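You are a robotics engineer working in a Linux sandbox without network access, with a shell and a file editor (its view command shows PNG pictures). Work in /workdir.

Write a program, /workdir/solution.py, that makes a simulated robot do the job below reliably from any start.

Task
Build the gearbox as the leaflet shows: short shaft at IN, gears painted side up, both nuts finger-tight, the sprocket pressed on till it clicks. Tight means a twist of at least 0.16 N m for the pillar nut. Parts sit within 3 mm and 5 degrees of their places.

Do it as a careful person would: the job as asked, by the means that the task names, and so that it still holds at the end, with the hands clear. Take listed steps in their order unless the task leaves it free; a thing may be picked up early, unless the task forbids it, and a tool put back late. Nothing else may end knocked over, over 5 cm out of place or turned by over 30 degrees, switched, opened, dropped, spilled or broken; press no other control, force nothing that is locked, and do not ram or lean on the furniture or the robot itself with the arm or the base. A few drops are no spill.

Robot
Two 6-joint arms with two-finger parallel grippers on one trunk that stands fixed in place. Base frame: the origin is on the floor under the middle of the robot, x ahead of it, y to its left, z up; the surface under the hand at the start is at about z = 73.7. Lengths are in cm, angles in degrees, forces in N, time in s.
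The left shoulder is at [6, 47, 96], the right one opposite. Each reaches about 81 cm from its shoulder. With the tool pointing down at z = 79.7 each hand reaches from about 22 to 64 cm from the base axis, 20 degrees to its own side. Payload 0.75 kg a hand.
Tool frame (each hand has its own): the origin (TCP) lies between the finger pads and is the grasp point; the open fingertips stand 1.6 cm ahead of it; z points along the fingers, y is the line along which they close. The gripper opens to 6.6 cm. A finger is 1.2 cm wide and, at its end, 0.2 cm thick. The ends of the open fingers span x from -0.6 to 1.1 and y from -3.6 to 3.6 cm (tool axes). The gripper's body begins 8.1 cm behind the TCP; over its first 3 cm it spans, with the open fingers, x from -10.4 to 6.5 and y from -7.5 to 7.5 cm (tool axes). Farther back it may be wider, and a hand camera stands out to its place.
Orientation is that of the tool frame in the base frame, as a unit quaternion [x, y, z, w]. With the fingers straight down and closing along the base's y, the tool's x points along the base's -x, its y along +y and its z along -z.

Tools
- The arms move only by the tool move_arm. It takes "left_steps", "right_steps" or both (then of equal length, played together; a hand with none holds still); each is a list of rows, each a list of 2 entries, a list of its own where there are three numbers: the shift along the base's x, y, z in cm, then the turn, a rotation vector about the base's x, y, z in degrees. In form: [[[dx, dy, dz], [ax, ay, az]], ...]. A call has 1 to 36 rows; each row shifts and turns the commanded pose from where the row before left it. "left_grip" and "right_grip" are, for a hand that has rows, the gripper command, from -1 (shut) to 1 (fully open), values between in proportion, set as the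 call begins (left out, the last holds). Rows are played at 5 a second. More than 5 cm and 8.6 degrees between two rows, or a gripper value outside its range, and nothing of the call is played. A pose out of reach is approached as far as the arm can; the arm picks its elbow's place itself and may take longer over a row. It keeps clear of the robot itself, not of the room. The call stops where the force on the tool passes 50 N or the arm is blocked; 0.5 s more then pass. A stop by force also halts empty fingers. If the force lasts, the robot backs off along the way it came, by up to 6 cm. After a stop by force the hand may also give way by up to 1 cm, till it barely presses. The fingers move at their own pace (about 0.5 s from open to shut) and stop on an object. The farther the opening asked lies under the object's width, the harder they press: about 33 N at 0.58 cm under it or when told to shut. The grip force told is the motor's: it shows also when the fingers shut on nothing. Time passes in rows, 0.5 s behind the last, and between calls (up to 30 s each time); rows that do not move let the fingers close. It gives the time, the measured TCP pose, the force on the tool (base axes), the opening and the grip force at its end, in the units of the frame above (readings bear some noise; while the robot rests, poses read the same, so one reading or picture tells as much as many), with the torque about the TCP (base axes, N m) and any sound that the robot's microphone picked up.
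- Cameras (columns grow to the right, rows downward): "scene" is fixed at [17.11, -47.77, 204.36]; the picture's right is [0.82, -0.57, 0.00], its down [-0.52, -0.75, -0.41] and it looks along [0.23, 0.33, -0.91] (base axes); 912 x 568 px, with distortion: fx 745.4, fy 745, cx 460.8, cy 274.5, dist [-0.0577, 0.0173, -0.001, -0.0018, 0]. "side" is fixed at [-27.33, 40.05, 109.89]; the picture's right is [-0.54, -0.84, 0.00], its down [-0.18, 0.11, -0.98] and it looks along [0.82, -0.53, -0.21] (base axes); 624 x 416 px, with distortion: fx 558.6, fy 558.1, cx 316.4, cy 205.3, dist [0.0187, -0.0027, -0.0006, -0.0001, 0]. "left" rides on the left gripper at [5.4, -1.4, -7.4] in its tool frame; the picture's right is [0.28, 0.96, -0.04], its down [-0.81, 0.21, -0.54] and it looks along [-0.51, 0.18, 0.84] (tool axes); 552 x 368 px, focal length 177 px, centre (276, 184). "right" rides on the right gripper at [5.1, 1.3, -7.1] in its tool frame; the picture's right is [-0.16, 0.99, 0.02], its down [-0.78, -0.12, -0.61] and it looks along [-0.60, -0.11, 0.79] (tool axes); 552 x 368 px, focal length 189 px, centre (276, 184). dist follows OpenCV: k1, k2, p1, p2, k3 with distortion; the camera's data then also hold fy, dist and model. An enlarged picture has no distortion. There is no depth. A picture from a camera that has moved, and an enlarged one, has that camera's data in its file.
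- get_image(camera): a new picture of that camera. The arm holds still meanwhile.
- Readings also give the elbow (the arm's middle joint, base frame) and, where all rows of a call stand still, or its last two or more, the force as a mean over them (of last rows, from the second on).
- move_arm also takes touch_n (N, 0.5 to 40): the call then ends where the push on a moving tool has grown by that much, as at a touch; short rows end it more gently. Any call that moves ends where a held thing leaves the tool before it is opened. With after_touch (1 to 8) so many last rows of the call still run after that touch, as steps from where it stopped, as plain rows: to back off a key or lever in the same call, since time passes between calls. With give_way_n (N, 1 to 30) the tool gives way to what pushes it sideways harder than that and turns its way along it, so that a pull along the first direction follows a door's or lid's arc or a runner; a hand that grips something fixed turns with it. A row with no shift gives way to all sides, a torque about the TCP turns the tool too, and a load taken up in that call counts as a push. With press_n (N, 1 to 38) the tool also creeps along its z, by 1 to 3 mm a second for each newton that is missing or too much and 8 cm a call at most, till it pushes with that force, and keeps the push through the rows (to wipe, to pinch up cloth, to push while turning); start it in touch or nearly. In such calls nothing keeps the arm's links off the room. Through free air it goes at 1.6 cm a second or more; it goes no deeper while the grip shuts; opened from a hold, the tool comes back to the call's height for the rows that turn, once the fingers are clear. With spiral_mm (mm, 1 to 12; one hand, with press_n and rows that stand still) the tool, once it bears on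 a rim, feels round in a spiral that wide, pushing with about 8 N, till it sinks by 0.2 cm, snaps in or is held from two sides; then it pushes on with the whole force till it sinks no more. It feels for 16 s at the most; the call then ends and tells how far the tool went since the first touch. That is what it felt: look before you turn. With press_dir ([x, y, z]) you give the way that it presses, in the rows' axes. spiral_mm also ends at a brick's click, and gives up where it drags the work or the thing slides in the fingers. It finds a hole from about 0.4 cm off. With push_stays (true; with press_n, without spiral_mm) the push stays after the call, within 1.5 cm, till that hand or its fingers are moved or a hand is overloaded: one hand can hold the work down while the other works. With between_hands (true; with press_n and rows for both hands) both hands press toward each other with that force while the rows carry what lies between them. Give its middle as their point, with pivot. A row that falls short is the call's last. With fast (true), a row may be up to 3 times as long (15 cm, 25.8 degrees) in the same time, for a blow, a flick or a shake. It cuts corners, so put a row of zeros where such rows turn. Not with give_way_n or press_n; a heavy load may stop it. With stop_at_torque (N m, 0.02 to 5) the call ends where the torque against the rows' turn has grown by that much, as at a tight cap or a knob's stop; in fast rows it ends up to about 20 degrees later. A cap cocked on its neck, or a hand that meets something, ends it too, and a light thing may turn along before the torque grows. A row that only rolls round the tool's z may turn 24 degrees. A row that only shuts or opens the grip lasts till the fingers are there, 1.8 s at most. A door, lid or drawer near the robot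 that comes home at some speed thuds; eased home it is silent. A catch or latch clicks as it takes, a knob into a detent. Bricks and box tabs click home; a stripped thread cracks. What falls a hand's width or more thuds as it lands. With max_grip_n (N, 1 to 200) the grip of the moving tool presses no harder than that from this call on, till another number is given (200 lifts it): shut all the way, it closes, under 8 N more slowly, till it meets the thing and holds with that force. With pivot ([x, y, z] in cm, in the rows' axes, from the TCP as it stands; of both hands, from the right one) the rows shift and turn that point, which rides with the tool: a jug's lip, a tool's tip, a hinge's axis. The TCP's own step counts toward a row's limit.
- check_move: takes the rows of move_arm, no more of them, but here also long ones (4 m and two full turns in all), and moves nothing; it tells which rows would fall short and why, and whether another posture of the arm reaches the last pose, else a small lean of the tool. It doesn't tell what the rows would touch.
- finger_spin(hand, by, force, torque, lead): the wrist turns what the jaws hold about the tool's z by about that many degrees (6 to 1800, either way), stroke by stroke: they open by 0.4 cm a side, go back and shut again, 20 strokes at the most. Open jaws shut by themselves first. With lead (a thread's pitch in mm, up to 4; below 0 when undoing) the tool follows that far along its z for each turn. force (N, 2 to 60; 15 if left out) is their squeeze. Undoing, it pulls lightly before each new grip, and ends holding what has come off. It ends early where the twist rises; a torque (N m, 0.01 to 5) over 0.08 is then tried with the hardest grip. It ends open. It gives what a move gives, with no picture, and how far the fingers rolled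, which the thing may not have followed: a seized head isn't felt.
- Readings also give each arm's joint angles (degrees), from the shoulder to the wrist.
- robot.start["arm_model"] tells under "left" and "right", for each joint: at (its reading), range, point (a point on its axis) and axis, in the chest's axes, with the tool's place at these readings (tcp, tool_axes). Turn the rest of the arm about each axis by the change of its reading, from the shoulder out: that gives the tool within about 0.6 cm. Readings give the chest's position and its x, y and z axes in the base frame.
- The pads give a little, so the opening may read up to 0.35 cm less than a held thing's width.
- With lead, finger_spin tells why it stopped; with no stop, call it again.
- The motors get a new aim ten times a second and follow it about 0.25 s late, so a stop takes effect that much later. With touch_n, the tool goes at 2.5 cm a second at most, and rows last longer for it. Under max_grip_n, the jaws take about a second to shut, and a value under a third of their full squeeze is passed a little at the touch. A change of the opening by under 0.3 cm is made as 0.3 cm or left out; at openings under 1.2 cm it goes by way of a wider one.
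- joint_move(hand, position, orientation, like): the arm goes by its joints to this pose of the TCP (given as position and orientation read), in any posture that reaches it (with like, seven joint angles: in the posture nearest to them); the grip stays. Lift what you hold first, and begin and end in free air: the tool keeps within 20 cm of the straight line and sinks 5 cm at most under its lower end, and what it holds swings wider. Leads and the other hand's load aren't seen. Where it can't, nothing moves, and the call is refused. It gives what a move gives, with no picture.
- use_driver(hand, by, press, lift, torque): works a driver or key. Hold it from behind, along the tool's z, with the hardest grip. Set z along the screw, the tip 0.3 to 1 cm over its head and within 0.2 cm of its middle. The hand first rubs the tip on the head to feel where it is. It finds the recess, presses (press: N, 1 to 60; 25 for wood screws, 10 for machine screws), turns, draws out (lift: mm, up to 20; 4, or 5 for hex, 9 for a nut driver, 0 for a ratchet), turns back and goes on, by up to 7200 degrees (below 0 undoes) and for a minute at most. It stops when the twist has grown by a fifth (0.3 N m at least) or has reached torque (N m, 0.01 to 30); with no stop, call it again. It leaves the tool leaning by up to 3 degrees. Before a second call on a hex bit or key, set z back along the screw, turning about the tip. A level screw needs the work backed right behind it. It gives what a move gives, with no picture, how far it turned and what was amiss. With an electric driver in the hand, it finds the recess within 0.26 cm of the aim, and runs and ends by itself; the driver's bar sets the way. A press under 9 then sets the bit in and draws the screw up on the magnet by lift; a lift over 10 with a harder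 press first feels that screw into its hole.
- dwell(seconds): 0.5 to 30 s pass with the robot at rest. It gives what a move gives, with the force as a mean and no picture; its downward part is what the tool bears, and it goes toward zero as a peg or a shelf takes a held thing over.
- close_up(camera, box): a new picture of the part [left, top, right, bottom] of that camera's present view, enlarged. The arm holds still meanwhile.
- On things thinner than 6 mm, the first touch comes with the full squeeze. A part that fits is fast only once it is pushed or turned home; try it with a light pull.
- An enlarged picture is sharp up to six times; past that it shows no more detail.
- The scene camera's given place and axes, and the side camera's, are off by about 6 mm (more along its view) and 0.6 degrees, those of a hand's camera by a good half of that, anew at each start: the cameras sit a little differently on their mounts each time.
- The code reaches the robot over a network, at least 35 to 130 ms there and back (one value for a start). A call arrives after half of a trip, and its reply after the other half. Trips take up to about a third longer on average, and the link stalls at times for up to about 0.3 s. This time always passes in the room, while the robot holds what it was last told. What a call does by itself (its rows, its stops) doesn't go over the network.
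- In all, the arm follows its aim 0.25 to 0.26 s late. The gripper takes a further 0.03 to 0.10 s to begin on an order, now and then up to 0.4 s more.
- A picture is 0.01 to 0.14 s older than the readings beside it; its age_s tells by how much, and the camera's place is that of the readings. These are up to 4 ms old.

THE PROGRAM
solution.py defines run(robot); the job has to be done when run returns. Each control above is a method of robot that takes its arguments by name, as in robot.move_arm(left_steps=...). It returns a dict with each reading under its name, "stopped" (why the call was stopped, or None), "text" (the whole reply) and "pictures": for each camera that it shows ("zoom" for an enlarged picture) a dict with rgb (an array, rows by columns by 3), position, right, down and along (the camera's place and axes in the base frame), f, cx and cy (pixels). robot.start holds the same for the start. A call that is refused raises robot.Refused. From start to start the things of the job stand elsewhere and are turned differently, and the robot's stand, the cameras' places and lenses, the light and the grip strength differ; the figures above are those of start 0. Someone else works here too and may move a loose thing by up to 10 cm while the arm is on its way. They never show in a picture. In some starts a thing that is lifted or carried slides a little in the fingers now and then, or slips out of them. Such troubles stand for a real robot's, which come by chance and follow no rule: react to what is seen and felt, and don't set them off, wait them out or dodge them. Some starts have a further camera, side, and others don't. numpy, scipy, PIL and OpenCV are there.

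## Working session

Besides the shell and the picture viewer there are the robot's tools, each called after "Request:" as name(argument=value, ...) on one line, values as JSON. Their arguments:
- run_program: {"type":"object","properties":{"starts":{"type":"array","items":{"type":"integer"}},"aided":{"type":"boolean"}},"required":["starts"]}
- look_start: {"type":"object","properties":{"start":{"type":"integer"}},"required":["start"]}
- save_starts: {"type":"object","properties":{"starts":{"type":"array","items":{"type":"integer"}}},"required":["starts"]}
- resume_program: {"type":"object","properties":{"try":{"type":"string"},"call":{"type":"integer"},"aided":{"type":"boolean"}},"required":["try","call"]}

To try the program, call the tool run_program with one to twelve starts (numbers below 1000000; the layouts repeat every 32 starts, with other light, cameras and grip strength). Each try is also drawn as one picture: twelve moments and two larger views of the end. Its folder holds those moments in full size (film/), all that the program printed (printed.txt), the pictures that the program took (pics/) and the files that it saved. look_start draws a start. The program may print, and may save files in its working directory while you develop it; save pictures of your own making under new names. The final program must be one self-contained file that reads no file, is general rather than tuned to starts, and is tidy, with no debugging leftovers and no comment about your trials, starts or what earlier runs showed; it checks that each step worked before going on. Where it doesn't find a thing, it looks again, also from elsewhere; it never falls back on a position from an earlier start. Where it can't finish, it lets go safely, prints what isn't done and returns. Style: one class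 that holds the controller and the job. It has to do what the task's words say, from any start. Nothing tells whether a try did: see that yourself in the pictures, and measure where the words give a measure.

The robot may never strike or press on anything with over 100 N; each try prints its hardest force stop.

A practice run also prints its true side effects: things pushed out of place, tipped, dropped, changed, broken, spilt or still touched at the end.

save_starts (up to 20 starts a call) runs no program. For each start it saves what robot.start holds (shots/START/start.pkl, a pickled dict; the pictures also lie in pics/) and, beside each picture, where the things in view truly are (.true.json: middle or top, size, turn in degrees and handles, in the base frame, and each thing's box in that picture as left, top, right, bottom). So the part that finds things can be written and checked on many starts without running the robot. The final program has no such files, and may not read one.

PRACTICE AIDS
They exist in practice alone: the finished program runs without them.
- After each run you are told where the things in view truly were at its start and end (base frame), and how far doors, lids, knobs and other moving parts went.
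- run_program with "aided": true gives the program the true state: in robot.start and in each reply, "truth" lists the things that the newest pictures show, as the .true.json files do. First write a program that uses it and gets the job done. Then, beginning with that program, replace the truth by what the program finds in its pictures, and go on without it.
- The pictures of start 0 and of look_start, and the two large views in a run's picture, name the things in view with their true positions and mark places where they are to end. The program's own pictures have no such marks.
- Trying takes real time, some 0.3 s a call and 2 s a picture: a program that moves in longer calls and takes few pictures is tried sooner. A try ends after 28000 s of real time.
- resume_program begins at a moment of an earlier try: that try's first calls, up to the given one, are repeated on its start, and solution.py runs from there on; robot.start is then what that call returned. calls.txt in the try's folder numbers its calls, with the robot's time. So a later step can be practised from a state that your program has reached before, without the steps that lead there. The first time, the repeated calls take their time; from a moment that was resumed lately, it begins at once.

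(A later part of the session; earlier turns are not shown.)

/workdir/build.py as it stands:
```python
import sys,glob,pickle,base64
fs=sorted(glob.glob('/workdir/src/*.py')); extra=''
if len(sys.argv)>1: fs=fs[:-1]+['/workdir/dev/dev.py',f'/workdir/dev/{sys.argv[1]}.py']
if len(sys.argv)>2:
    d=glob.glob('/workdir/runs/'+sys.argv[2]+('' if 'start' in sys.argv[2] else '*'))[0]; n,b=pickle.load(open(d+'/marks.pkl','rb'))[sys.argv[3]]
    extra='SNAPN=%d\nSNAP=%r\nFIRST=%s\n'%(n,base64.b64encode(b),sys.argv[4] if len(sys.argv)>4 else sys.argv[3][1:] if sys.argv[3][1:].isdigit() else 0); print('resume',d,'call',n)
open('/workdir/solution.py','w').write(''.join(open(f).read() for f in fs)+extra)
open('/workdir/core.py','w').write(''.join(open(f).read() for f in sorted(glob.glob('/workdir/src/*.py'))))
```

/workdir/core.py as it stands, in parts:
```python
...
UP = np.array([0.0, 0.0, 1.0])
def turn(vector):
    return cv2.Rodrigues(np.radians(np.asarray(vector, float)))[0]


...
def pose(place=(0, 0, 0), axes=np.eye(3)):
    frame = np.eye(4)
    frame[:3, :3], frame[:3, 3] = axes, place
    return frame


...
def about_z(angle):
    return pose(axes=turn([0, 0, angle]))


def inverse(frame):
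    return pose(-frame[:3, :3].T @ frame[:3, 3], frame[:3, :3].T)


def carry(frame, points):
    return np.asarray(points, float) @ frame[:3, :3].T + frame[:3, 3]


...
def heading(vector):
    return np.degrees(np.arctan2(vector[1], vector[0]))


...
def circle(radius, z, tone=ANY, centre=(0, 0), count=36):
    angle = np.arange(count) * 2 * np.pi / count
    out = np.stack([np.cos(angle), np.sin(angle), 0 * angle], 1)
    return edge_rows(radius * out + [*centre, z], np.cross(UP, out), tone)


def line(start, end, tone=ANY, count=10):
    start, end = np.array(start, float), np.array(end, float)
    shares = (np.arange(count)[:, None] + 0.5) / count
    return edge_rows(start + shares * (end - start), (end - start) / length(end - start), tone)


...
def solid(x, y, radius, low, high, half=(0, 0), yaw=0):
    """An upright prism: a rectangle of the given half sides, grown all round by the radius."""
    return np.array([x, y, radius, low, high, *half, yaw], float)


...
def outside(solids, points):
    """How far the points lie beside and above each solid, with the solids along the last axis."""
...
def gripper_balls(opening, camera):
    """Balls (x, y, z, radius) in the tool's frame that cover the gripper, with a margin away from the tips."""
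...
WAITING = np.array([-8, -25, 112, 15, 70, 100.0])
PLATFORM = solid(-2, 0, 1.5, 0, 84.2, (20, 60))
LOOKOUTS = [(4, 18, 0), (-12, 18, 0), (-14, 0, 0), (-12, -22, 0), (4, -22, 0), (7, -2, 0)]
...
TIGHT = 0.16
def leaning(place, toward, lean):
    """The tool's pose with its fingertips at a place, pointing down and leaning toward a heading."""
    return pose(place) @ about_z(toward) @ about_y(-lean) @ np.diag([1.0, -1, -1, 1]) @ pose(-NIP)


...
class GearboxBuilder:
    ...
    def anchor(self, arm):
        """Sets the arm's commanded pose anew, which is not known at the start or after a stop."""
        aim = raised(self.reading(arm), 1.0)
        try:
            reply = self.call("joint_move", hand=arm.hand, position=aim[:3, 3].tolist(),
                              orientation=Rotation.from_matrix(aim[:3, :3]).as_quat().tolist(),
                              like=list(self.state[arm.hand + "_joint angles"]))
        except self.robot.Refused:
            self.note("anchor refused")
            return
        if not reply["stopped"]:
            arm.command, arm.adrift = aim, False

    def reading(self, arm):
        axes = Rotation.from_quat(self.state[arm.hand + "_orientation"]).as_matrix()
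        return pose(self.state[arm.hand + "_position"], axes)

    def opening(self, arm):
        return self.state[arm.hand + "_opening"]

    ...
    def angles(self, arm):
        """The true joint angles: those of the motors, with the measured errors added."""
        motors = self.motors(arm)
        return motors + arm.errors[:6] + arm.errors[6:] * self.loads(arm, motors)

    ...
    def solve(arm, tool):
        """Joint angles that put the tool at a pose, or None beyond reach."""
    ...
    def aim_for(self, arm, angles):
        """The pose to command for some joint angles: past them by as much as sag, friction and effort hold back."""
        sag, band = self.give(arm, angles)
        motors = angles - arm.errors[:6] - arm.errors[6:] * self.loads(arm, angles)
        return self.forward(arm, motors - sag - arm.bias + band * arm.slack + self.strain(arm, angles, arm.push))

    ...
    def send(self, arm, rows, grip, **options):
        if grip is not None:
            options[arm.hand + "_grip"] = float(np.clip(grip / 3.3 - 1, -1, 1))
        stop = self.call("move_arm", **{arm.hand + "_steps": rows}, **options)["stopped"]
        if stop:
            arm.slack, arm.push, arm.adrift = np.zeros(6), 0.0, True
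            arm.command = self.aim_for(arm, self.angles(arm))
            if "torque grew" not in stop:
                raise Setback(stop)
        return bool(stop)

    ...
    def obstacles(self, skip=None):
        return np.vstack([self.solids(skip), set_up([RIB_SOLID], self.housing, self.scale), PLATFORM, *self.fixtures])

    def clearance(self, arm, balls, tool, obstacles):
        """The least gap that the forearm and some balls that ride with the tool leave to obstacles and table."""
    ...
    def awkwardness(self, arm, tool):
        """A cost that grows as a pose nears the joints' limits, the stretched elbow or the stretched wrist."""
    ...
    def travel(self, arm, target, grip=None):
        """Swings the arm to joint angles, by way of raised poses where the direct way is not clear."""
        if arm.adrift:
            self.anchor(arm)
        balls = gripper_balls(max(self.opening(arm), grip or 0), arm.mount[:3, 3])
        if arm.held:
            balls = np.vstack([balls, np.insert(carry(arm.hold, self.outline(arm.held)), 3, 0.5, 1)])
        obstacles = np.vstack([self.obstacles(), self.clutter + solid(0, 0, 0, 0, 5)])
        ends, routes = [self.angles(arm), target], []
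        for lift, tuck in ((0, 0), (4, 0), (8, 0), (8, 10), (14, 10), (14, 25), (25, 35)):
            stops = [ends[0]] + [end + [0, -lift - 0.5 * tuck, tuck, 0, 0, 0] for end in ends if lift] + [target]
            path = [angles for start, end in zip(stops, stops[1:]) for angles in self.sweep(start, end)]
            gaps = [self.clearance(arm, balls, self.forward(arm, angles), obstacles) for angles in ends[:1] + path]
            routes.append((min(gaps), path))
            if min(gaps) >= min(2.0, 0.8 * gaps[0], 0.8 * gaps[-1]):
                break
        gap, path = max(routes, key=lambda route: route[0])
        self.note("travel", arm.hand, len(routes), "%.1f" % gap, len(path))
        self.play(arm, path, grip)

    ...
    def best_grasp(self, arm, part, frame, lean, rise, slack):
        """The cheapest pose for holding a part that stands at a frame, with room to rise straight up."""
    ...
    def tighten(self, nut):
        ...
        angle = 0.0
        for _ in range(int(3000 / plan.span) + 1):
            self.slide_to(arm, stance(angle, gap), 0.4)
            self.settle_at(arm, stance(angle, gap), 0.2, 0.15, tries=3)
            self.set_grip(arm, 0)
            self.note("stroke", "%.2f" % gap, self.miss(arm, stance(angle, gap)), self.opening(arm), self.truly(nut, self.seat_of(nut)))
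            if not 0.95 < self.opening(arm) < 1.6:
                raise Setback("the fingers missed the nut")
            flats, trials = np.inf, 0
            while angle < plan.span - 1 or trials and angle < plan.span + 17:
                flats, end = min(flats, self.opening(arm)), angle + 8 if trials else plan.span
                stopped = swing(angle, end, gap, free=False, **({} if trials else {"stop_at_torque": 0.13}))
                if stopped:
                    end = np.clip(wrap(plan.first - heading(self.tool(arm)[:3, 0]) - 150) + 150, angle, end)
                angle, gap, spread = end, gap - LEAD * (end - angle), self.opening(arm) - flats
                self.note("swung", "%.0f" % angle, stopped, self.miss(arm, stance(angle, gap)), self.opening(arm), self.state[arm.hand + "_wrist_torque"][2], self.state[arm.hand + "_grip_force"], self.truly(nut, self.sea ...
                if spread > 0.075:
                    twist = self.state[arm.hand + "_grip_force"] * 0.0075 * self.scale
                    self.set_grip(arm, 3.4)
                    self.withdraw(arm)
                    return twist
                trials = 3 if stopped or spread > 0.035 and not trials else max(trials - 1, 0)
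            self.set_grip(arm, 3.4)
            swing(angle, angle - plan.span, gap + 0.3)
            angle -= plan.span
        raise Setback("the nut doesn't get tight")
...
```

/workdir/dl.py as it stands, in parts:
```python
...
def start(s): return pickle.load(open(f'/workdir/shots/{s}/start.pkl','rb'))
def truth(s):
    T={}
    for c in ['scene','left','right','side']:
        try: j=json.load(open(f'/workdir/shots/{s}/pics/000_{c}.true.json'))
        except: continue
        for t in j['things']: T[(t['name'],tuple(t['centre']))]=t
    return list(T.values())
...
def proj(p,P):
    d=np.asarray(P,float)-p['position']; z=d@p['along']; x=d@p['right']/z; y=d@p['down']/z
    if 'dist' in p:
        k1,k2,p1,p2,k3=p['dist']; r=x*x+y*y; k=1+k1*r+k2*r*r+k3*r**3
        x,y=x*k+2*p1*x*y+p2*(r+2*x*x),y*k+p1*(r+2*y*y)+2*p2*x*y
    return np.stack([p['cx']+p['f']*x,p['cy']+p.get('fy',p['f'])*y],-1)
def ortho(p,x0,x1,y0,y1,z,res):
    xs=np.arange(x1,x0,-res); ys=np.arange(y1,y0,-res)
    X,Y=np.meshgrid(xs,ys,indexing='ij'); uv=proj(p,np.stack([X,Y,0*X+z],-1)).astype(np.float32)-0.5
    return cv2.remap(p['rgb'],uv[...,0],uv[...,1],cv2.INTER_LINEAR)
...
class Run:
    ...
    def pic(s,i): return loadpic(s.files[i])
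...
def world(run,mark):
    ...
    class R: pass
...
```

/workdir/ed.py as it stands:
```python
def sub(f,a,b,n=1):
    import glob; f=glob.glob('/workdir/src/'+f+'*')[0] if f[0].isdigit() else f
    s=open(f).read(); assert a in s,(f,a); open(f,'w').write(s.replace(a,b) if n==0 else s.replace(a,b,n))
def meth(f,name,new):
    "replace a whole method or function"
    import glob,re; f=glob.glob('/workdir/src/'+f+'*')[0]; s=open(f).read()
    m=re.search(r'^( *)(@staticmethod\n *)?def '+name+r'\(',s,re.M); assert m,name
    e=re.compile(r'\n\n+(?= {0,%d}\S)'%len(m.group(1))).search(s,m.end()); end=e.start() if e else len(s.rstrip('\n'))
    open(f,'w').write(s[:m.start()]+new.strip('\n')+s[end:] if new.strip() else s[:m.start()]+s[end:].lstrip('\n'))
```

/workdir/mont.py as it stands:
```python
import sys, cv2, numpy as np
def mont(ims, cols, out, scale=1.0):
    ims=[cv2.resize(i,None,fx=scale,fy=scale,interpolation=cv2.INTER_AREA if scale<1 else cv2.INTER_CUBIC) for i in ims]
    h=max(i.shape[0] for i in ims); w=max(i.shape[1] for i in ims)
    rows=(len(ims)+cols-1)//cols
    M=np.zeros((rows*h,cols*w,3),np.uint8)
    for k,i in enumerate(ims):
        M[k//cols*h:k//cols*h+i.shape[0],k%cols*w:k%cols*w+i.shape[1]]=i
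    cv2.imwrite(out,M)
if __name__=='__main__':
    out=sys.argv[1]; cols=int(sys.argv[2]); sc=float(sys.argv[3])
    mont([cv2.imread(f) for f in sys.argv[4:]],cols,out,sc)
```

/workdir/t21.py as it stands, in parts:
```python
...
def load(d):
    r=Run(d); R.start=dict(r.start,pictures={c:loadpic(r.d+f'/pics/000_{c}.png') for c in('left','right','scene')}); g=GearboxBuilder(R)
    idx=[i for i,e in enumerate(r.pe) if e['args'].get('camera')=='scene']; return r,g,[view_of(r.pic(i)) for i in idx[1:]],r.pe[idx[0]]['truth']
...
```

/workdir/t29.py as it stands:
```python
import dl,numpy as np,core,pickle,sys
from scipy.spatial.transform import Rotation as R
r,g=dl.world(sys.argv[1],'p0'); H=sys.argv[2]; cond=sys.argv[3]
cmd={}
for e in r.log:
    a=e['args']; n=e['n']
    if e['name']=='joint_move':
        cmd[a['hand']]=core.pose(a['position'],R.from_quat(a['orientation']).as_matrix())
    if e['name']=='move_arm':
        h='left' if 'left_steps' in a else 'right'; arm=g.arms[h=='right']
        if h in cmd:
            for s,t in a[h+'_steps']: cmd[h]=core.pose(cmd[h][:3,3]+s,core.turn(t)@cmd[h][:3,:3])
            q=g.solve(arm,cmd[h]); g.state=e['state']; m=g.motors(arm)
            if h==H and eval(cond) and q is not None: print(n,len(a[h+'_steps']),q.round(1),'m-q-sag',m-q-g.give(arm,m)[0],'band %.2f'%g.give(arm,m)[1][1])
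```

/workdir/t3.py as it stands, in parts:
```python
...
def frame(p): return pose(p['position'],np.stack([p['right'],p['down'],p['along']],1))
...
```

```bash
cd /workdir && python3 t29.py 024_start2 left '(n<100 and n%3==0) or n<5 or 155<n<162'; python3 t29.py 024_start7 right 'len(a[h+"_steps"])>28';  python3 t29.py 024_start7 left 'len(a[h+"_steps"])>28' | head -14; grep REPLY runs/024_start7/out.txt | cut -c1-80
```

```text
2 28 [ 88.3 -25.8 114.7   0.   90.1  60.3] m-q-sag [-0.65  0.32 -0.39  0.03 -0.06 -0.64] band 0.38
48 13 [30.  18.2 93.3 41.9 69.4 83.4] m-q-sag [ 0.32 -0.53  0.46 -0.27 -0.06  0.5 ] band 0.67
51 12 [ 24.7  18.6  99.7  26.7  44.4 129.1] m-q-sag [ 0.14 -0.58 -0.29  0.64 -0.12 -0.96] band 0.67
54 11 [ 40.7  23.7  97.3  46.7  28.9 120.7] m-q-sag [-0.28 -0.77  0.77  0.19 -0.02 -0.19] band 0.71
57 36 [45.  21.8 96.1 10.4 35.7  1.1] m-q-sag [-0.18  0.77  0.24 -0.48  0.17  1.02] band 0.70
93 7 [ 1.5 27.4 96.  39.2 59.6 75.4] m-q-sag [-0.11  0.9   0.56 -0.01 -0.47 -0.04] band 0.69
96 7 [ 1.5 18.1 89.5 34.7 72.7 85.5] m-q-sag [-0.08  0.87  0.42  0.15 -0.15 -0.37] band 0.68
156 2 [ 34.5  11.8 112.6   5.7  84.1   7.9] m-q-sag [-0.27  5.45  2.61  0.04 -7.15 -0.55] band 0.57
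157 5 [ 34.5   7.8 109.3   5.7  90.6   8.4] m-q-sag [-0.36  5.13  4.5   0.01 -7.47 -0.75] band 0.56
159 28 [ 86.9 -25.7 114.4   3.3  91.2  63.8] m-q-sag [-0.66  0.48 -0.25  0.05  0.11 -0.35] band 0.38
21 36 [ 48.2  21.9  86.4  24.5  52.1 117.2] m-q-sag [ 0.17 -0.62 -0.04 -0.47  0.52 -0.3 ] band 0.71
36 36 [ 55.5  42.6  56.6   0.6  50.6 -19.4] m-q-sag [-0.39  0.34  0.1   0.35 -0.01  0.38] band 0.84
43 36 [21.2 -1.9 94.2 -4.9 71.4 22.3] m-q-sag [ 0.14  0.51 -0.46 -0.13  0.13 -0.47] band 0.57
234 36 [ -2.9 -19.2 106.1  16.6  68.  101.4] m-q-sag [ 0.09  0.57 -0.46  0.07 -0.14 -0.14] band 0.46
244 31 [ 88.7 -25.7 115.    0.6  89.2  58.6] m-q-sag [-0.4  -0.13 -0.26  0.04  0.02 -0.02] band 0.38
287 36 [ 67.   20.1  88.  -26.6  66.4 -63.5] m-q-sag [ 0.17 -1.14  1.14 -0.02 -0.5   0.28] band 0.68
301 36 [47.1 36.3 62.4 11.8 53.9 98.6] m-q-sag [-0.05 -0.97  1.27  0.08 -0.12 -1.21] band 0.81
320 36 [ 47.   22.9  85.6 -27.8  60.7 -61.6] m-q-sag [-0.53  0.61 -0.08  0.24 -0.52  0.09] band 0.71
333 36 [45.8 45.2 45.6 10.8 65.1 87.4] m-q-sag [ 0.16 -1.27  1.58 -0.21 -0.49 -0.93] band 0.85
388 36 [ -3.8 -20.9 107.9  16.4  67.4 101.2] m-q-sag [-0.09  0.53 -0.21  0.21 -0.36 -0.56] band 0.44
541 32 [34.8 22.3 96.2 16.4 85.6 27.1] m-q-sag [-0.5  -0.34  0.07 -0.05 -0.07 -0.08] band 0.65
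573 36 [ 42.2  51.7  29.8  13.4  88.1 -61.2] m-q-sag [-0.41 -0.22 -0.66  0.01  0.44  0.68] band 0.86
704 30 [ 34.5  34.4  75.4  33.6  53.5 106.9] m-q-sag [ 0.23 -0.66 -0.12 -0.11 -0.01  0.08] band 0.78
737 36 [ -2.7 -19.3 106.6  16.3  67.7 101.5] m-q-sag [ 0.19  0.55 -0.72  0.12  0.03  0.16] band 0.46
45 36 [ 40.   17.1  96.9  28.4  45.7 118.6] m-q-sag [ 0.24 -0.48 -0.01 -0.36  0.45 -0.29] band 0.67
60 36 [ 53.5  32.8  73.9 -13.9  49.2 -75.9] m-q-sag [-0.11  0.33  0.37  0.07  0.03  0.39] band 0.78
67 36 [17.2 26.4 81.9 26.6 64.  83.6] m-q-sag [ 0.14 -0.65  0.22 -0.3   0.06 -0.47] band 0.73
124 29 [ 19.7   9.  116.   28.9  70.3  53.2] m-q-sag [ 0.57  0.27 -0.36 -0.2  -0.5   0.57] band 0.56
207 35 [ -7.8 -25.2 110.2  12.6  73.1  98.4] m-q-sag [ 0.35  0.15 -0.61 -0.    0.    0.06] band 0.41
243 29 [ 88.7 -24.9 113.3  -2.8  93.3  58.4] m-q-sag [-0.65  0.19 -0.5   0.33  0.03 -0.22] band 0.39
286 35 [ -7.7 -25.1 110.4  12.6  73.2  98.1] m-q-sag [ 0.52  0.37 -0.73  0.08  0.09  0.51] band 0.41
390 36 [ 39.7  37.3  65.8  20.3  55.3 128.8] m-q-sag [-0.02 -0.82  0.21 -0.42  0.31  0.19] band 0.80
470 36 [  42.    44.5   53.6   -2.5   81.9 -100.2] m-q-sag [-0.03  0.67 -0.41 -0.05 -0.1   0.33] band 0.82
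473 36 [ 41.6  44.   53.9  -2.5  82.1 126.7] m-q-sag [-0.04  0.76 -0.74  0.02  0.26 -0.43] band 0.82
477 36 [  42.    44.5   53.8   -2.5   81.7 -100.2] m-q-sag [-0.03  1.01 -1.13 -0.02  0.57  0.32] band 0.82
480 36 [ 41.6  44.1  54.1  -2.5  81.8 126.7] m-q-sag [-0.03  0.51 -0.72 -0.08  0.75 -0.42] band 0.82
484 36 [  42.    44.5   54.    -2.3   81.3 -100.2] m-q-sag [ 0.03  0.97 -1.07 -0.21  0.71  0.51] band 0.82
487 36 [ 41.6  44.1  54.3  -2.3  81.5 126.7] m-q-sag [-0.02  0.74 -1.04 -0.15  0.88 -0.76] band 0.82
530 p213 REPLY stopped in row 3 (left hand): the torque grew by the amount asked
696 p229 REPLY stopped in row 14 (right hand): the torque grew by the amount ask
749 p245 REPLY ['heard: snap']
```

```bash
cd /workdir && grep -E "===== plate|at grasp" runs/023_start12/out.txt | tail -4; python3 - <<'E'
import dl,numpy as np,cv2,glob
ims=[]
for s in range(20):
    st=dl.start(s)
    if 'side' in st['pictures']: print(s,np.round(st['pictures']['side']['position']),np.round(st['pictures']['scene']['position']))
for s in (12,6):
    p=dl.start(s)['pictures']['scene']
    o=dl.ortho(p,-10,40,-70,70,83,0.12)[:,:,::-1].copy()
    for x in (10,15,20): cv2.line(o,(0,int((40-x)/.12)),(40,int((40-x)/.12)),(0,0,255),1); cv2.line(o,(560,int((40-x)/.12)),(600,int((40-x)/.12)),(0,0,255),1)
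    ims.append(o); print(s,p['position'])
cv2.imwrite('tmp/a.png',np.vstack(ims))
E
```

```text
476 p217 at grasp [-0.01  0.05  0.  ] [ 0.32  0.3  -0.65 -0.54  0.32  0.69]
590 p263 at grasp [ 0.01 -0.13 -0.07] [-0.19  0.92 -0.71  1.2   0.48 -1.05]
608 p269 at grasp [ 0.01  0.03 -0.09] [-0.09 -0.12  0.09  0.02  0.03 -0.08]
733 p315 at grasp [0.01 0.08 0.06] [ 0.09  0.19 -0.13  0.25 -0.2  -0.12]
0 [-27.  40. 110.] [ 17. -48. 204.]
1 [ 29.  60. 106.] [ 75. -15. 166.]
2 [ 13. -64. 108.] [ 26.  -6. 171.]
3 [ 10. -74. 124.] [ 28. -14. 176.]
4 [ 24. -81. 116.] [ 24.   2. 174.]
5 [ 11. 101. 140.] [ 40. -12. 174.]
6 [ 27. -84. 112.] [ 55.  -7. 177.]
7 [ 23.  78. 126.] [ 21.   4. 176.]
8 [ -4.  98. 134.] [ 43.  -3. 182.]
9 [  4. -74. 118.] [ 55. -17. 173.]
10 [ 62. 105. 134.] [ 16. -72. 134.]
11 [ 32. -73. 127.] [ 74.  12. 204.]
12 [ 23. -68. 121.] [ 43.  16. 176.]
13 [ 31.  72. 123.] [ 61. -11. 177.]
14 [ 45.  80. 119.] [ 29.  25. 174.]
15 [ 21. -88. 126.] [ 10. -16. 171.]
16 [ 56. -85. 124.] [ 24. -20. 176.]
17 [-21. 101. 138.] [ 27. -20. 175.]
18 [ 17. 112. 131.] [ 29.  29. 173.]
19 [ 12.  71. 128.] [  9.   3. 177.]
12 [ 43.41  16.49 175.97]
6 [ 54.72  -7.01 177.4 ]
```

View /workdir/tmp/a.png

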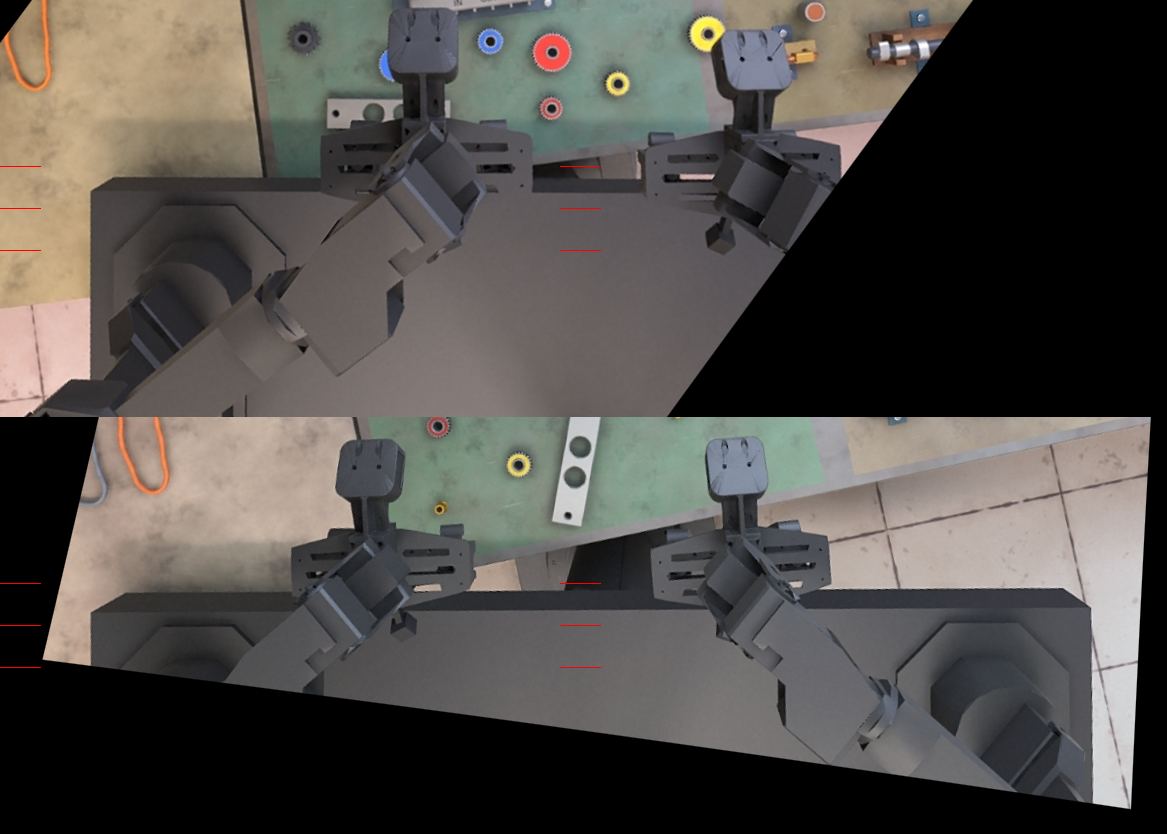

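```bash
cd /workdir && cat > t30.py <<'E'
import dl,numpy as np,core,glob,sys
P=core.solid(-3,0,0,0,83,(20,60))[None]
for d in sorted(sum([glob.glob('runs/'+a+'*') for a in sys.argv[1:]],[])):
    try: r,g=dl.world(d,'p0')
    except Exception as e: continue
    out=[]
    for e in r.log:
        a=e['args']
        if e['name']!='move_arm': continue
        arm=g.arms['right_steps' in a]; g.state=e['state']; B=core.gripper_balls(g.opening(arm),arm.mount[:3,3]); T=g.reading(arm)
        p=core.carry(T,B[:,:3]); b,u=core.outside(P,p[:,None]); gap=(np.hypot(np.maximum(b,0),np.maximum(u,0))+np.minimum(np.maximum(b,u),0))[:,0]-B[:,3]
        i=gap.argmin(); out.append((round(gap[i],1),e['n'],B[i,:3].round(1).tolist(),p[i].round(1).tolist(),e['state'][arm.hand+'_contact_force']))
    out.sort()
    if out[0][0]<2.5: print(d[5:],out[0],out[1][:2])
E
python3 t30.py 022 023 024; grep -B3 -A1 SETBACK runs/023_start6/out.txt | head -12 | cut -c1-150
```

```text
023_start11 (np.float64(0.3), 456, [-10.8, -1.2, -12.3], [19.0, 4.3, 81.9], [-3.2, 5.8, 3.1]) (np.float64(0.3), 457)
023_start12 (np.float64(0.3), 446, [0.0, 6.5, -9.2], [19.0, 31.1, 83.5], [-2.0, 2.6, 4.5]) (np.float64(0.4), 447)
023_start6 (np.float64(-0.5), 422, [-10.8, 1.2, -12.3], [17.4, 3.7, 84.2], [-0.5, 2.6, 2.8]) (np.float64(-0.5), 546)
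380 p168 spot plate 0.95 0.72 176 [33.84  2.04 74.67] [-0.09  0.06 -0.25]
383 p170 housing left 1.00 13 [-0.  0. -0.] [-0.06 -0.01  0.09]
383 p170 spot plate 0.86 0.67 176 [33.88  2.01 74.71] [ 0.04 -0.03  0.04]
389 p170 SETBACK the fingers don't get down beside the plate
389 p170 MARK safe389 t=611
--
413 p187 spot plate 0.95 0.74 176 [33.82  2.03 74.7 ] [-0.1   0.08 -0.22]
416 p189 housing left 1.00 31 [-0.14 -0.06  0.18] [1.02 0.32 0.78]
416 p189 spot plate 0.90 0.68 176 [33.87  2.05 74.73] [0.05 0.02 0.03]
422 p189 SETBACK the fingers don't get down beside the plate
422 p189 MARK safe422 t=676
--
```

```bash
cd /workdir && cp -r src tmp/src_v3
python3 - <<'E'
from ed import *
sub('40','PLATFORM = solid(-2, 0, 1.5, 0, 84.2, (20, 60))','PLATFORM = solid(-3, 0, 0.5, 0, 83.4, (20, 60))')
sub('40','''            arm.slack, arm.push, arm.adrift = np.zeros(6), 0.0, True
            arm.command = self.aim_for(arm, self.angles(arm))
''','''            for each in self.arms:
                each.slack, each.push, each.adrift = np.zeros(6), 0.0, True
                each.command = self.aim_for(each, self.angles(each))
''')
sub('40','arm.command, arm.adrift = aim, False','arm.command, arm.bias, arm.adrift = aim, np.zeros(6), False')
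sub('40','''        if arm.adrift:
            self.anchor(arm)''','''        if arm.adrift:
            self.anchor(arm)''') if False else None
sub('50','''        if arm.adrift:
''','''        if arm.adrift or np.abs(arm.bias).max() > 1.5:
''')
sub('60','flats, trials = np.inf, 0','flats, trials, proofs = np.inf, 0, 0')
sub('60','''                if spread > 0.075:
''','''                proofs += spread > 0.025 and self.state[arm.hand + "_wrist_torque"][2] > 1.7 * TIGHT
                if spread > 0.075 or proofs > 1:
''')
E
python3 build.py >/dev/null; cat > t31.py <<'E'
import dl,numpy as np,core,sys,time
for run,mark,i in (('024_start12','p10',10),('024_start14','p12',12),('024_start6','p10',10)):
    r,g=dl.world(run,mark); p=g.parts[i]; g.note=lambda *a:0
    print(run,core.carry(core.inverse(g.housing),p.frame[:3,3]))
    for empty in (0,1):
        if empty:
            for q in g.parts[:i]: q.frame=None
        for arm in g.able:
            print(' ',empty,arm.hand,[(l,round(g.best_grasp(arm,p,p.frame,l,3,1.2)[0]-((l-28)/12)**2/2,1)) for l in (60,53,46,40,35,30,24,17,10,0,-15,-25,-32,-38,-44,-50) if g.best_grasp(arm,p,p.frame,l,3,1.2)[0]<1e9])
E
python3 t31.py | sed 's/np.float64//g'
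```

```text
024_start12 [-16.23  12.86   0.09]
  0 right []
  0 left [(46, (5.0)), (40, (0.9)), (35, (1.0)), (30, (1.1)), (24, (1.4)), (17, (1.4)), (10, (1.1)), (0, (0.6)), (-15, (0.7)), (-25, (1.4)), (-32, (1.6)), (-38, (1.7)), (-44, (1.9)), (-50, (5.9))]
  1 right []
  1 left [(46, (5.0)), (40, (0.9)), (35, (1.0)), (30, (1.1)), (24, (1.4)), (17, (1.4)), (10, (1.1)), (0, (0.6)), (-15, (0.7)), (-25, (1.4)), (-32, (1.6)), (-38, (1.7)), (-44, (1.9)), (-50, (5.9))]
024_start14 [6.59 3.52 0.03]
  0 right []
  0 left []
  1 right []
  1 left []
024_start6 [-14.51   2.57  -0.08]
  0 right [(17, (1.2)), (10, (1.1)), (0, (0.6)), (-15, (0.5)), (-25, (0.5)), (-32, (0.5)), (-38, (0.6)), (-44, (0.7)), (-50, (1.0))]
  0 left [(17, (1.1)), (10, (0.7)), (0, (0.3)), (-15, (0.3)), (-25, (0.3)), (-32, (0.4)), (-38, (0.4)), (-44, (0.4)), (-50, (2.6))]
  1 right [(17, (1.2)), (10, (1.1)), (0, (0.6)), (-15, (0.5)), (-25, (0.5)), (-32, (0.5)), (-38, (0.6)), (-44, (0.7)), (-50, (1.0))]
  1 left [(17, (1.1)), (10, (0.5)), (0, (0.3)), (-15, (0.3)), (-25, (0.3)), (-32, (0.4)), (-38, (0.4)), (-44, (0.4)), (-50, (2.6))]
```

```bash
cd /workdir && grep -A12 "left the tool" runs/023_start9/out.txt | grep -v travel| head -8 | cut -c1-120; python3 - <<'E'
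import dl,numpy as np,cv2
r=dl.Run('023_start9')
T=[t for e in r.log[-30:] if e.get('truth') for t in e['truth'] if t.get('tilt',0)>100]; c=np.array(T[-1]['centre']); print(T[-1])
ims=[]
for i in range(105,150):
    p=r.pic(i); uv=dl.proj(p,c); h,w=p['rgb'].shape[:2]; res=p['f']/((c-p['position'])@p['along'])
    if 20<uv[0]<w-20 and 20<uv[1]<h-20 and res>9:
        ims.append(dl.ortho(p,c[0]-4,c[0]+4,c[1]-4,c[1]+4,c[2],0.03)[:266,:266,::-1]); print(i,round(res))
cv2.imwrite('tmp/a.png',np.hstack(ims[:4]))
E
```

```text
168 p86 REPLY stopped in row 6 (right hand): the held thing left the tool; the commanded pose is now the measured one []
168 p86 SETBACK stopped in row 6 (right hand): the held thing left the tool; the commanded pose is now the measured one
168 p86 MARK safe168 t=274
189 p101 found small yellow gear 0.98 TRUE [ 0.3  0.3 -0. ] y102 t0
189 p101 found large yellow gear 0.97 TRUE [ 0.3  0.2 -0. ] y-121 t0
189 p101 found large red gear 0.97 TRUE [ 0.2  0.2 -0. ] y-32 t0
189 p101 found bearing 0.97 TRUE [0.2 0.3 0. ] y79 t0
189 p101 found nut 0.95 TRUE [ 0.3  0.2 -0. ] y-49 t0
{'name': 'small yellow gear', 'centre': [40.2, -6.7, 74.8], 'size': [3.1, 3.1, 1.3], 'yaw': 94.0, 'tilt': 180, 'foot_top_z': [74.2, 75.5]}
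105 16
108 17
110 18
126 42
127 13
128 68
129 13
130 41
136 18
140 18
```

View /workdir/tmp/a.png

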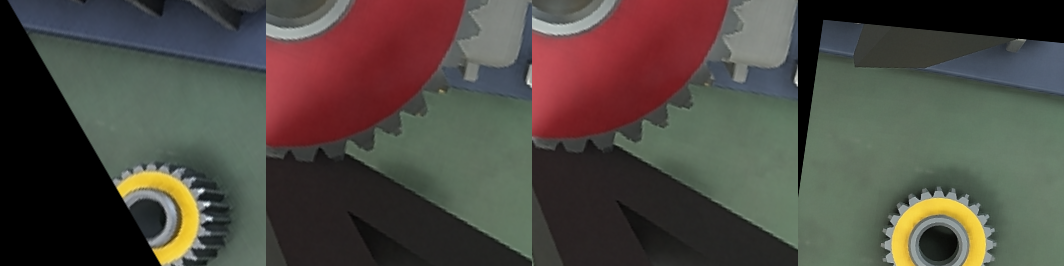

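```bash
cd /workdir && cat > t31.py <<'E'
import dl,numpy as np,core,sys,time
from core import *
r,g=dl.world('024_start14','p12'); i=12; p=g.parts[i]; g.note=lambda *a:0
for empty in (0,1):
    if empty:
        for q in g.parts[:i]: q.frame=None
    ob=g.obstacles(p)
    for nip,shift,op in ((.7,0,2.6),(.7,0,2.1),(1.0,0,2.1),(1.15,0.4,2.1)):
        res=[]
        for arm in g.able:
            B=np.vstack([gripper_balls(o,arm.mount[:3,3]) for o in (1.3,op)])
            for lean in list(range(-50,-19,3))+list(range(20,61,4)):
                for h in range(-120,120,5):
                    T=leaning(carry(p.frame,UP*nip*g.scale)+shift*about_z(h)[:3,0],h,lean); a=g.awkwardness(arm,T)
                    if a<9: res.append((round(float(g.clearance(arm,B,T,ob)),2),arm.hand,lean,h,round(float(a),1)))
        res.sort(reverse=True); print(empty,nip,shift,op,res[:2],[x for x in res if x[2]>0][:1])
E
python3 t31.py; python3 - <<'E'
import dl,numpy as np
from core import *
# nearest parts behind the housing in the 20 shown layouts
import pickle
for s in range(20):
    T=dl.truth(s); print(s,sorted({t['name'] for t in T}-{'x'})[:0],end='')
    j=__import__('json').load(open(f'/workdir/shots/{s}/pics/000_scene.true.json'))
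    if s==0: print(j.keys())
E
```

```text
0 0.7 0 2.6 [(-2.4, 'left', -41, 105, 3.4), (-2.52, 'left', 40, -75, 2.7)] [(-2.52, 'left', 40, -75, 2.7)]
0 0.7 0 2.1 [(-2.18, 'left', -41, 105, 3.4), (-2.3, 'left', 40, -75, 2.7)] [(-2.3, 'left', 40, -75, 2.7)]
0 1.0 0 2.1 [(-2.15, 'left', 36, -75, 4.1), (-2.18, 'left', -41, 105, 3.0)] [(-2.15, 'left', 36, -75, 4.1)]
0 1.15 0.4 2.1 [(-1.99, 'left', -47, 100, 3.9), (-1.99, 'left', -50, 100, 3.7)] [(-2.12, 'left', 40, -75, 3.0)]
1 0.7 0 2.6 [(-1.1, 'left', 28, -55, 2.3), (-1.19, 'left', 32, -55, 1.2)] [(-1.1, 'left', 28, -55, 2.3)]
1 0.7 0 2.1 [(-1.1, 'left', 28, -55, 2.3), (-1.19, 'left', 32, -55, 1.2)] [(-1.1, 'left', 28, -55, 2.3)]
1 1.0 0 2.1 [(-1.08, 'left', 48, 0, 2.7), (-1.1, 'left', 28, -55, 2.1)] [(-1.08, 'left', 48, 0, 2.7)]
1 1.15 0.4 2.1 [(-0.87, 'left', 28, -55, 3.0), (-0.95, 'left', -50, 100, 3.7)] [(-0.87, 'left', 28, -55, 3.0)]
0 []dict_keys(['time_s', 'things'])
1 []2 []3 []4 []5 []6 []7 []8 []9 []10 []11 []12 []13 []14 []15 []16 []17 []18 []19 []
```

```bash
cd /workdir && cat > t31.py <<'E'
import dl,numpy as np,core,sys,time
from core import *
r,g=dl.world('024_start14','p12'); i=12; p=g.parts[i]; g.note=lambda *a:0
for q in g.parts[:i]: q.frame=None
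ob=g.obstacles(p); arm=g.arms[0]; print(g.housing[:3,3],heading(g.housing[:3,0]),g.scale,heading(p.frame[:3,3]-arm.shoulder))
B=np.vstack([gripper_balls(o,arm.mount[:3,3]) for o in (1.3,2.1)])
for lean,h in ((28,-55),(30,-20),(32,-12),(-27,-30),(-30,-20),(-30,-12),(-30,150),(-30,168),(30,150),(30,168)):
    T=leaning(carry(p.frame,UP*1.15*g.scale)+.4*np.sign(lean)*about_z(h)[:3,0],h,lean); P=carry(T,B[:,:3]); b,u=outside(ob,P[:,None]); G=np.hypot(np.maximum(b,0),np.maximum(u,0))+np.minimum(np.maximum(b,u),0)-B[:,3:]
    k,j=np.unravel_index(G.argmin(),G.shape); print(lean,h,'%.1f'%g.awkwardness(arm,T),'%.2f'%G.min(),B[k],carry(inverse(g.housing),P[k]),j,g.solve(arm,T))
E
python3 t31.py; python3 - <<'E'
import dl,numpy as np,cv2
r=dl.Run('024_start14'); c=np.array([59.3,4.7,74.9]); ims=[]
for i in range(0,60):
    p=r.pic(i); uv=dl.proj(p,c); h,w=p['rgb'].shape[:2]; res=p['f']/((c-p['position'])@p['along'])
    if 60<uv[0]<w-60 and 60<uv[1]<h-60 and res>12: ims.append((p['position'][0],i,p['rgb'][:368,:552,::-1]))
ims.sort(key=lambda a:-a[0]); print([a[:2] for a in ims]); cv2.imwrite('tmp/a.png',np.hstack([a[2] for a in ims[:2]]))
E
```

```text
[52.08  2.99 74.09] -11.739406852587534 0.9739082116725827 -38.19660414258023
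28 -55 3.0 -0.87 [-1.8  2.7 -9.2  1.7] [0.   6.01 9.75] 5 [ 35.37  65.06  42.54  12.56  46.5  153.8 ]
30 -20 2.6 -1.82 [-1.8 -2.7 -9.2  1.7] [0.25 7.17 9.51] 5 [  41.49   63.76   45.95  -15.54   43.11 -149.7 ]
32 -12 3.0 -1.52 [-1.6  -3.05 -6.8   1.6 ] [0.96 6.6  7.32] 3 [  43.12   64.52   45.19  -23.     44.52 -136.05]
-27 -30 inf 0.71 [0.31 1.21 1.63 0.  ] [5.88 2.48 1.12] 0 None
-30 -20 inf 0.82 [0.31 1.21 1.63 0.  ] [6.07 2.38 1.12] 0 None
-30 -12 inf 0.92 [-0.19  1.21  1.63  0.  ] [5.8  2.32 1.37] 0 None
-30 150 1.6 -0.89 [ 1.8  0.9 -9.2  1.7] [0.83 6.37 9.76] 5 [39.64 63.26 46.45 -7.35 40.87 13.94]
-30 168 inf -1.09 [ 1.8  4.6 -9.2  1.7] [0.25 8.15 9.76] 5 [ 42.58  67.02  38.79 -19.56  49.45  40.11]
30 150 inf -2.81 [-10.1   1.2 -10.9   1.7] [21.05  0.02  6.83] 17 None
30 168 inf -3.01 [-10.1  -1.2 -10.9   1.7] [21.41  2.26  6.83] 17 None
[(np.float64(57.41), 37), (np.float64(54.76), 23), (np.float64(51.2), 27), (np.float64(49.98), 25), (np.float64(49.77), 33), (np.float64(48.06), 19), (np.float64(47.3), 39), (np.float64(46.22), 35), (np.float64(44.94), 21), (np.float64(41.68), 29), (np.float64(28.76), 6), (np.float64(28.76), 10)]
```

View /workdir/tmp/a.png

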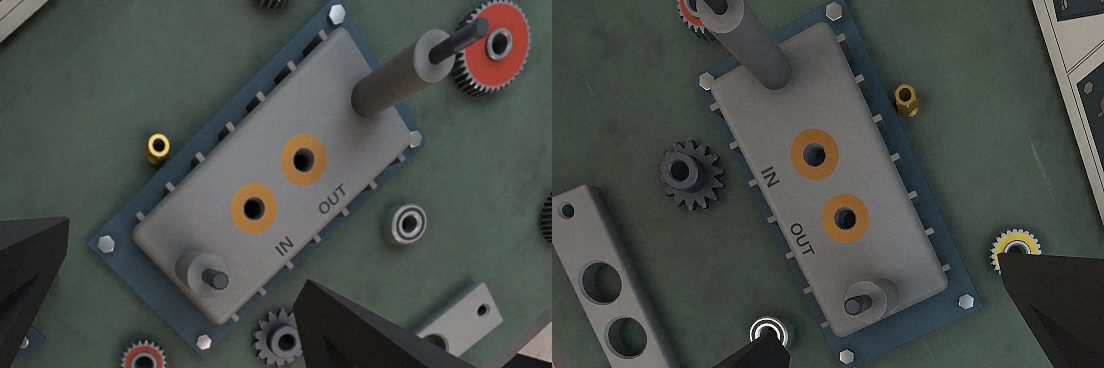

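```bash
cd /workdir && cat > t31.py <<'E'
import dl,numpy as np,core,sys,time
from core import *
r,g=dl.world('024_start14','p12'); i=12; p=g.parts[i]; g.note=lambda *a:0; print(g.arms[0].limits.tolist())
for empty in (0,1):
    if empty:
        for q in g.parts[:i]: q.frame=None
    ob=g.obstacles(p)
    for nip in (.7,1.0):
      for bank in (-25,-12,12,25):
        res=[]
        for arm in g.able:
            B=np.vstack([gripper_balls(o,arm.mount[:3,3]) for o in (1.3,2.6)])
            for lean in list(range(-50,61,4)):
                for h in range(-180,180,5):
                    T=pose(carry(p.frame,UP*nip*g.scale))@about_z(h)@pose(axes=turn([bank,0,0]))@leaning((0,0,0),0,lean); a=g.awkwardness(arm,T)
                    if a<6: res.append((round(float(g.clearance(arm,B,T,ob)),2),arm.hand,lean,h,round(float(a),1)))
        res.sort(reverse=True); print(empty,nip,bank,res[:2],[x for x in res if x[2]>0][:1])
E
python3 t31.py
```

```text
[[-175.0, 175.0], [-104.0, 70.0], [2.0, 178.0], [-175.0, 175.0], [-105.0, 126.0], [-175.0, 175.0]]
0 0.7 -25 [(-1.68, 'left', 14, 0, 3.5), (-1.82, 'left', 18, -10, 3.5)] [(-1.68, 'left', 14, 0, 3.5)]
0 0.7 -12 [(-2.02, 'left', 22, -15, 4.4), (-2.05, 'left', 22, -10, 4.2)] [(-2.02, 'left', 22, -15, 4.4)]
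0 0.7 12 [(-2.38, 'left', 46, -90, 4.1), (-2.38, 'left', -46, 115, 3.1)] [(-2.38, 'left', 46, -90, 4.1)]
0 0.7 25 [(-2.33, 'left', -46, 125, 3.6), (-2.36, 'left', 38, -105, 3.0)] [(-2.36, 'left', 38, -105, 3.0)]
0 1.0 -25 [(-1.58, 'left', 18, -5, 2.2), (-1.58, 'left', 18, -10, 3.3)] [(-1.58, 'left', 18, -5, 2.2)]
0 1.0 -12 [(-2.02, 'left', 22, -15, 4.0), (-2.05, 'left', 22, -10, 3.8)] [(-2.02, 'left', 22, -15, 4.0)]
0 1.0 12 [(-2.38, 'left', 46, -90, 3.4), (-2.38, 'left', -46, 115, 2.8)] [(-2.38, 'left', 46, -90, 3.4)]
0 1.0 25 [(-2.13, 'left', -34, 135, 4.7), (-2.33, 'left', -46, 125, 3.2)] [(-2.36, 'left', 38, -105, 2.6)]
1 0.7 -25 [(-0.75, 'left', 18, -10, 3.5), (-0.99, 'left', 14, 0, 3.5)] [(-0.75, 'left', 18, -10, 3.5)]
1 0.7 -12 [(-0.81, 'left', 26, -40, 4.6), (-0.98, 'left', 22, -20, 5.6)] [(-0.81, 'left', 26, -40, 4.6)]
1 0.7 12 [(-0.76, 'left', -26, 155, 2.0), (-0.97, 'left', 22, -60, 3.8)] [(-0.97, 'left', 22, -60, 3.8)]
1 0.7 25 [(-0.68, 'left', -18, 175, 2.0), (-0.81, 'left', -18, 170, 3.2)] [(-1.28, 'left', 10, -90, 3.1)]
1 1.0 -25 [(-0.75, 'left', 18, -10, 3.3), (-0.98, 'left', 14, 0, 3.2)] [(-0.75, 'left', 18, -10, 3.3)]
1 1.0 -12 [(-0.72, 'left', -26, 140, 4.0), (-0.81, 'left', 26, -40, 4.1)] [(-0.81, 'left', 26, -40, 4.1)]
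1 1.0 12 [(-0.76, 'left', -26, 155, 1.8), (-0.8, 'left', 22, -55, 4.3)] [(-0.8, 'left', 22, -55, 4.3)]
1 1.0 25 [(-0.62, 'left', -14, -180, 3.9), (-0.68, 'left', -18, 175, 1.8)] [(-1.01, 'left', 10, -85, 4.1)]
```

```bash
cd /workdir && cat > t31.py <<'E'
import dl,numpy as np,core,sys,time
from core import *
r,g=dl.world('024_start14','p12'); i=12; p=g.parts[i]; g.note=lambda *a:0
for q in g.parts[:i]: q.frame=None
ob=g.obstacles(p)
def best(place,off,ops,lim=6):
    res=[]
    for arm in g.able:
        B=np.vstack([gripper_balls(o,arm.mount[:3,3]) for o in ops])
        for lean in list(range(-50,-20,3))+list(range(22,54,3)):
            for h in range(-110,100,5):
                h=h+180*(lean<0)
                T=leaning(place,h,lean)@pose((0,off,0)); a=g.awkwardness(arm,T)
                if a<lim: res.append((round(float(g.clearance(arm,B,T,ob)),2),arm.hand,lean,h,round(float(a),1),T,B))
    res.sort(key=lambda x:-x[0]); T,B=res[0][-2:]
    P=carry(T,B[:,:3]); b,u=outside(ob,P[:,None]); G=np.hypot(np.maximum(b,0),np.maximum(u,0))+np.minimum(np.maximum(b,u),0)-B[:,3:]
    k,j=np.unravel_index(G.argmin(),G.shape)
    return res[0][:5],B[k],int(j)
for off in (-2,-1,1,2): print(off,best(carry(p.frame,UP*.9),off,(1.3,2.4+2*abs(off))))
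for x in (6.6,7.6,8.6,10): print(x,[best(carry(g.housing,(x,y,.9)),0,(1.3,2.2))[0][0] for y in (-6,-3,-1,1,2,3.5,5,6,7,9,11)])
E
python3 t31.py
```

```text
-2 ((-0.91, 'left', 25, -25, 3.6), array([-1.8, -0.9, -9.2,  1.7]), 5)
-1 ((-0.77, 'left', -26, 145, 3.9), array([ 1.12, -3.08,  0.03,  0.08]), 13)
1 ((-0.94, 'left', -26, 155, 3.5), array([ 1.8,  0.9, -9.2,  1.7]), 5)
2 ((-1.14, 'left', -26, 160, 2.7), array([ 1.8,  0.9, -9.2,  1.7]), 5)
6.6 [0.04, -0.71, -0.59, -0.48, -0.37, -0.67, -0.94, -0.56, -0.25, 0.21, 0.18]
7.6 [0.68, -0.62, -0.27, -0.48, -0.28, -0.61, -0.73, -0.33, 0.03, 0.55, 0.18]
8.6 [1.31, -0.75, -0.5, -0.41, -0.71, -0.72, -0.65, -0.45, 0.08, 0.66, 0.32]Traceback (most recent call last):
  File "/workdir/t31.py", line 20, in <module>
    for x in (6.6,7.6,8.6,10): print(x,[best(carry(g.housing,(x,y,.9)),0,(1.3,2.2))[0][0] for y in (-6,-3,-1,1,2,3.5,5,6,7,9,11)])
                                        ~~~~^^^^^^^^^^^^^^^^^^^^^^^^^^^^^^^^^^^^^^^
  File "/workdir/t31.py", line 15, in best
    res.sort(key=lambda x:-x[0]); T,B=res[0][-2:]
                                      ~~~^^^
IndexError: list index out of range
```

```bash
cd /workdir && python3 - <<'E'
import dl,numpy as np,cv2,core
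from scipy.spatial.transform import Rotation as R
ims=[]
for s,c,h in ((1,'side','left'),(2,'side','right'),(6,'side','right'),(0,'side','left')):
    st=dl.start(s); p=st['pictures'][c]; T=core.pose(st[h+'_position'],R.from_quat(st[h+'_orientation']).as_matrix())
    uv=dl.proj(p,core.carry(T,(-2,0,-8))); res=p['f']/((T[:3,3]-p['position'])@p['along']); k=20/res
    M=np.array([[k,0,280-k*(uv[0]-.5)],[0,k,250-k*(uv[1]-.5)]]); im=cv2.warpAffine(p['rgb'][:,:,::-1].copy(),M,(560,500),flags=cv2.INTER_CUBIC)
    im=(255*(im/255.)**.55).astype(np.uint8)
    cam=core.carry(core.inverse(T),st['pictures'][h]['position'])
    for b in core.gripper_balls(6.6,cam):
        q=(dl.proj(p,core.carry(T,b[:3]))-uv)*k+[280,250]; cv2.circle(im,tuple(map(int,q)),max(1,int(b[3]*20)),(0,255,0),1) if b[3]>1 or b[3]==0 else 0
    ims.append(im)
cv2.imwrite('tmp/a.png',np.vstack([np.hstack(ims[:2]),np.hstack(ims[2:])]))
E
```

```text
(no output)
```

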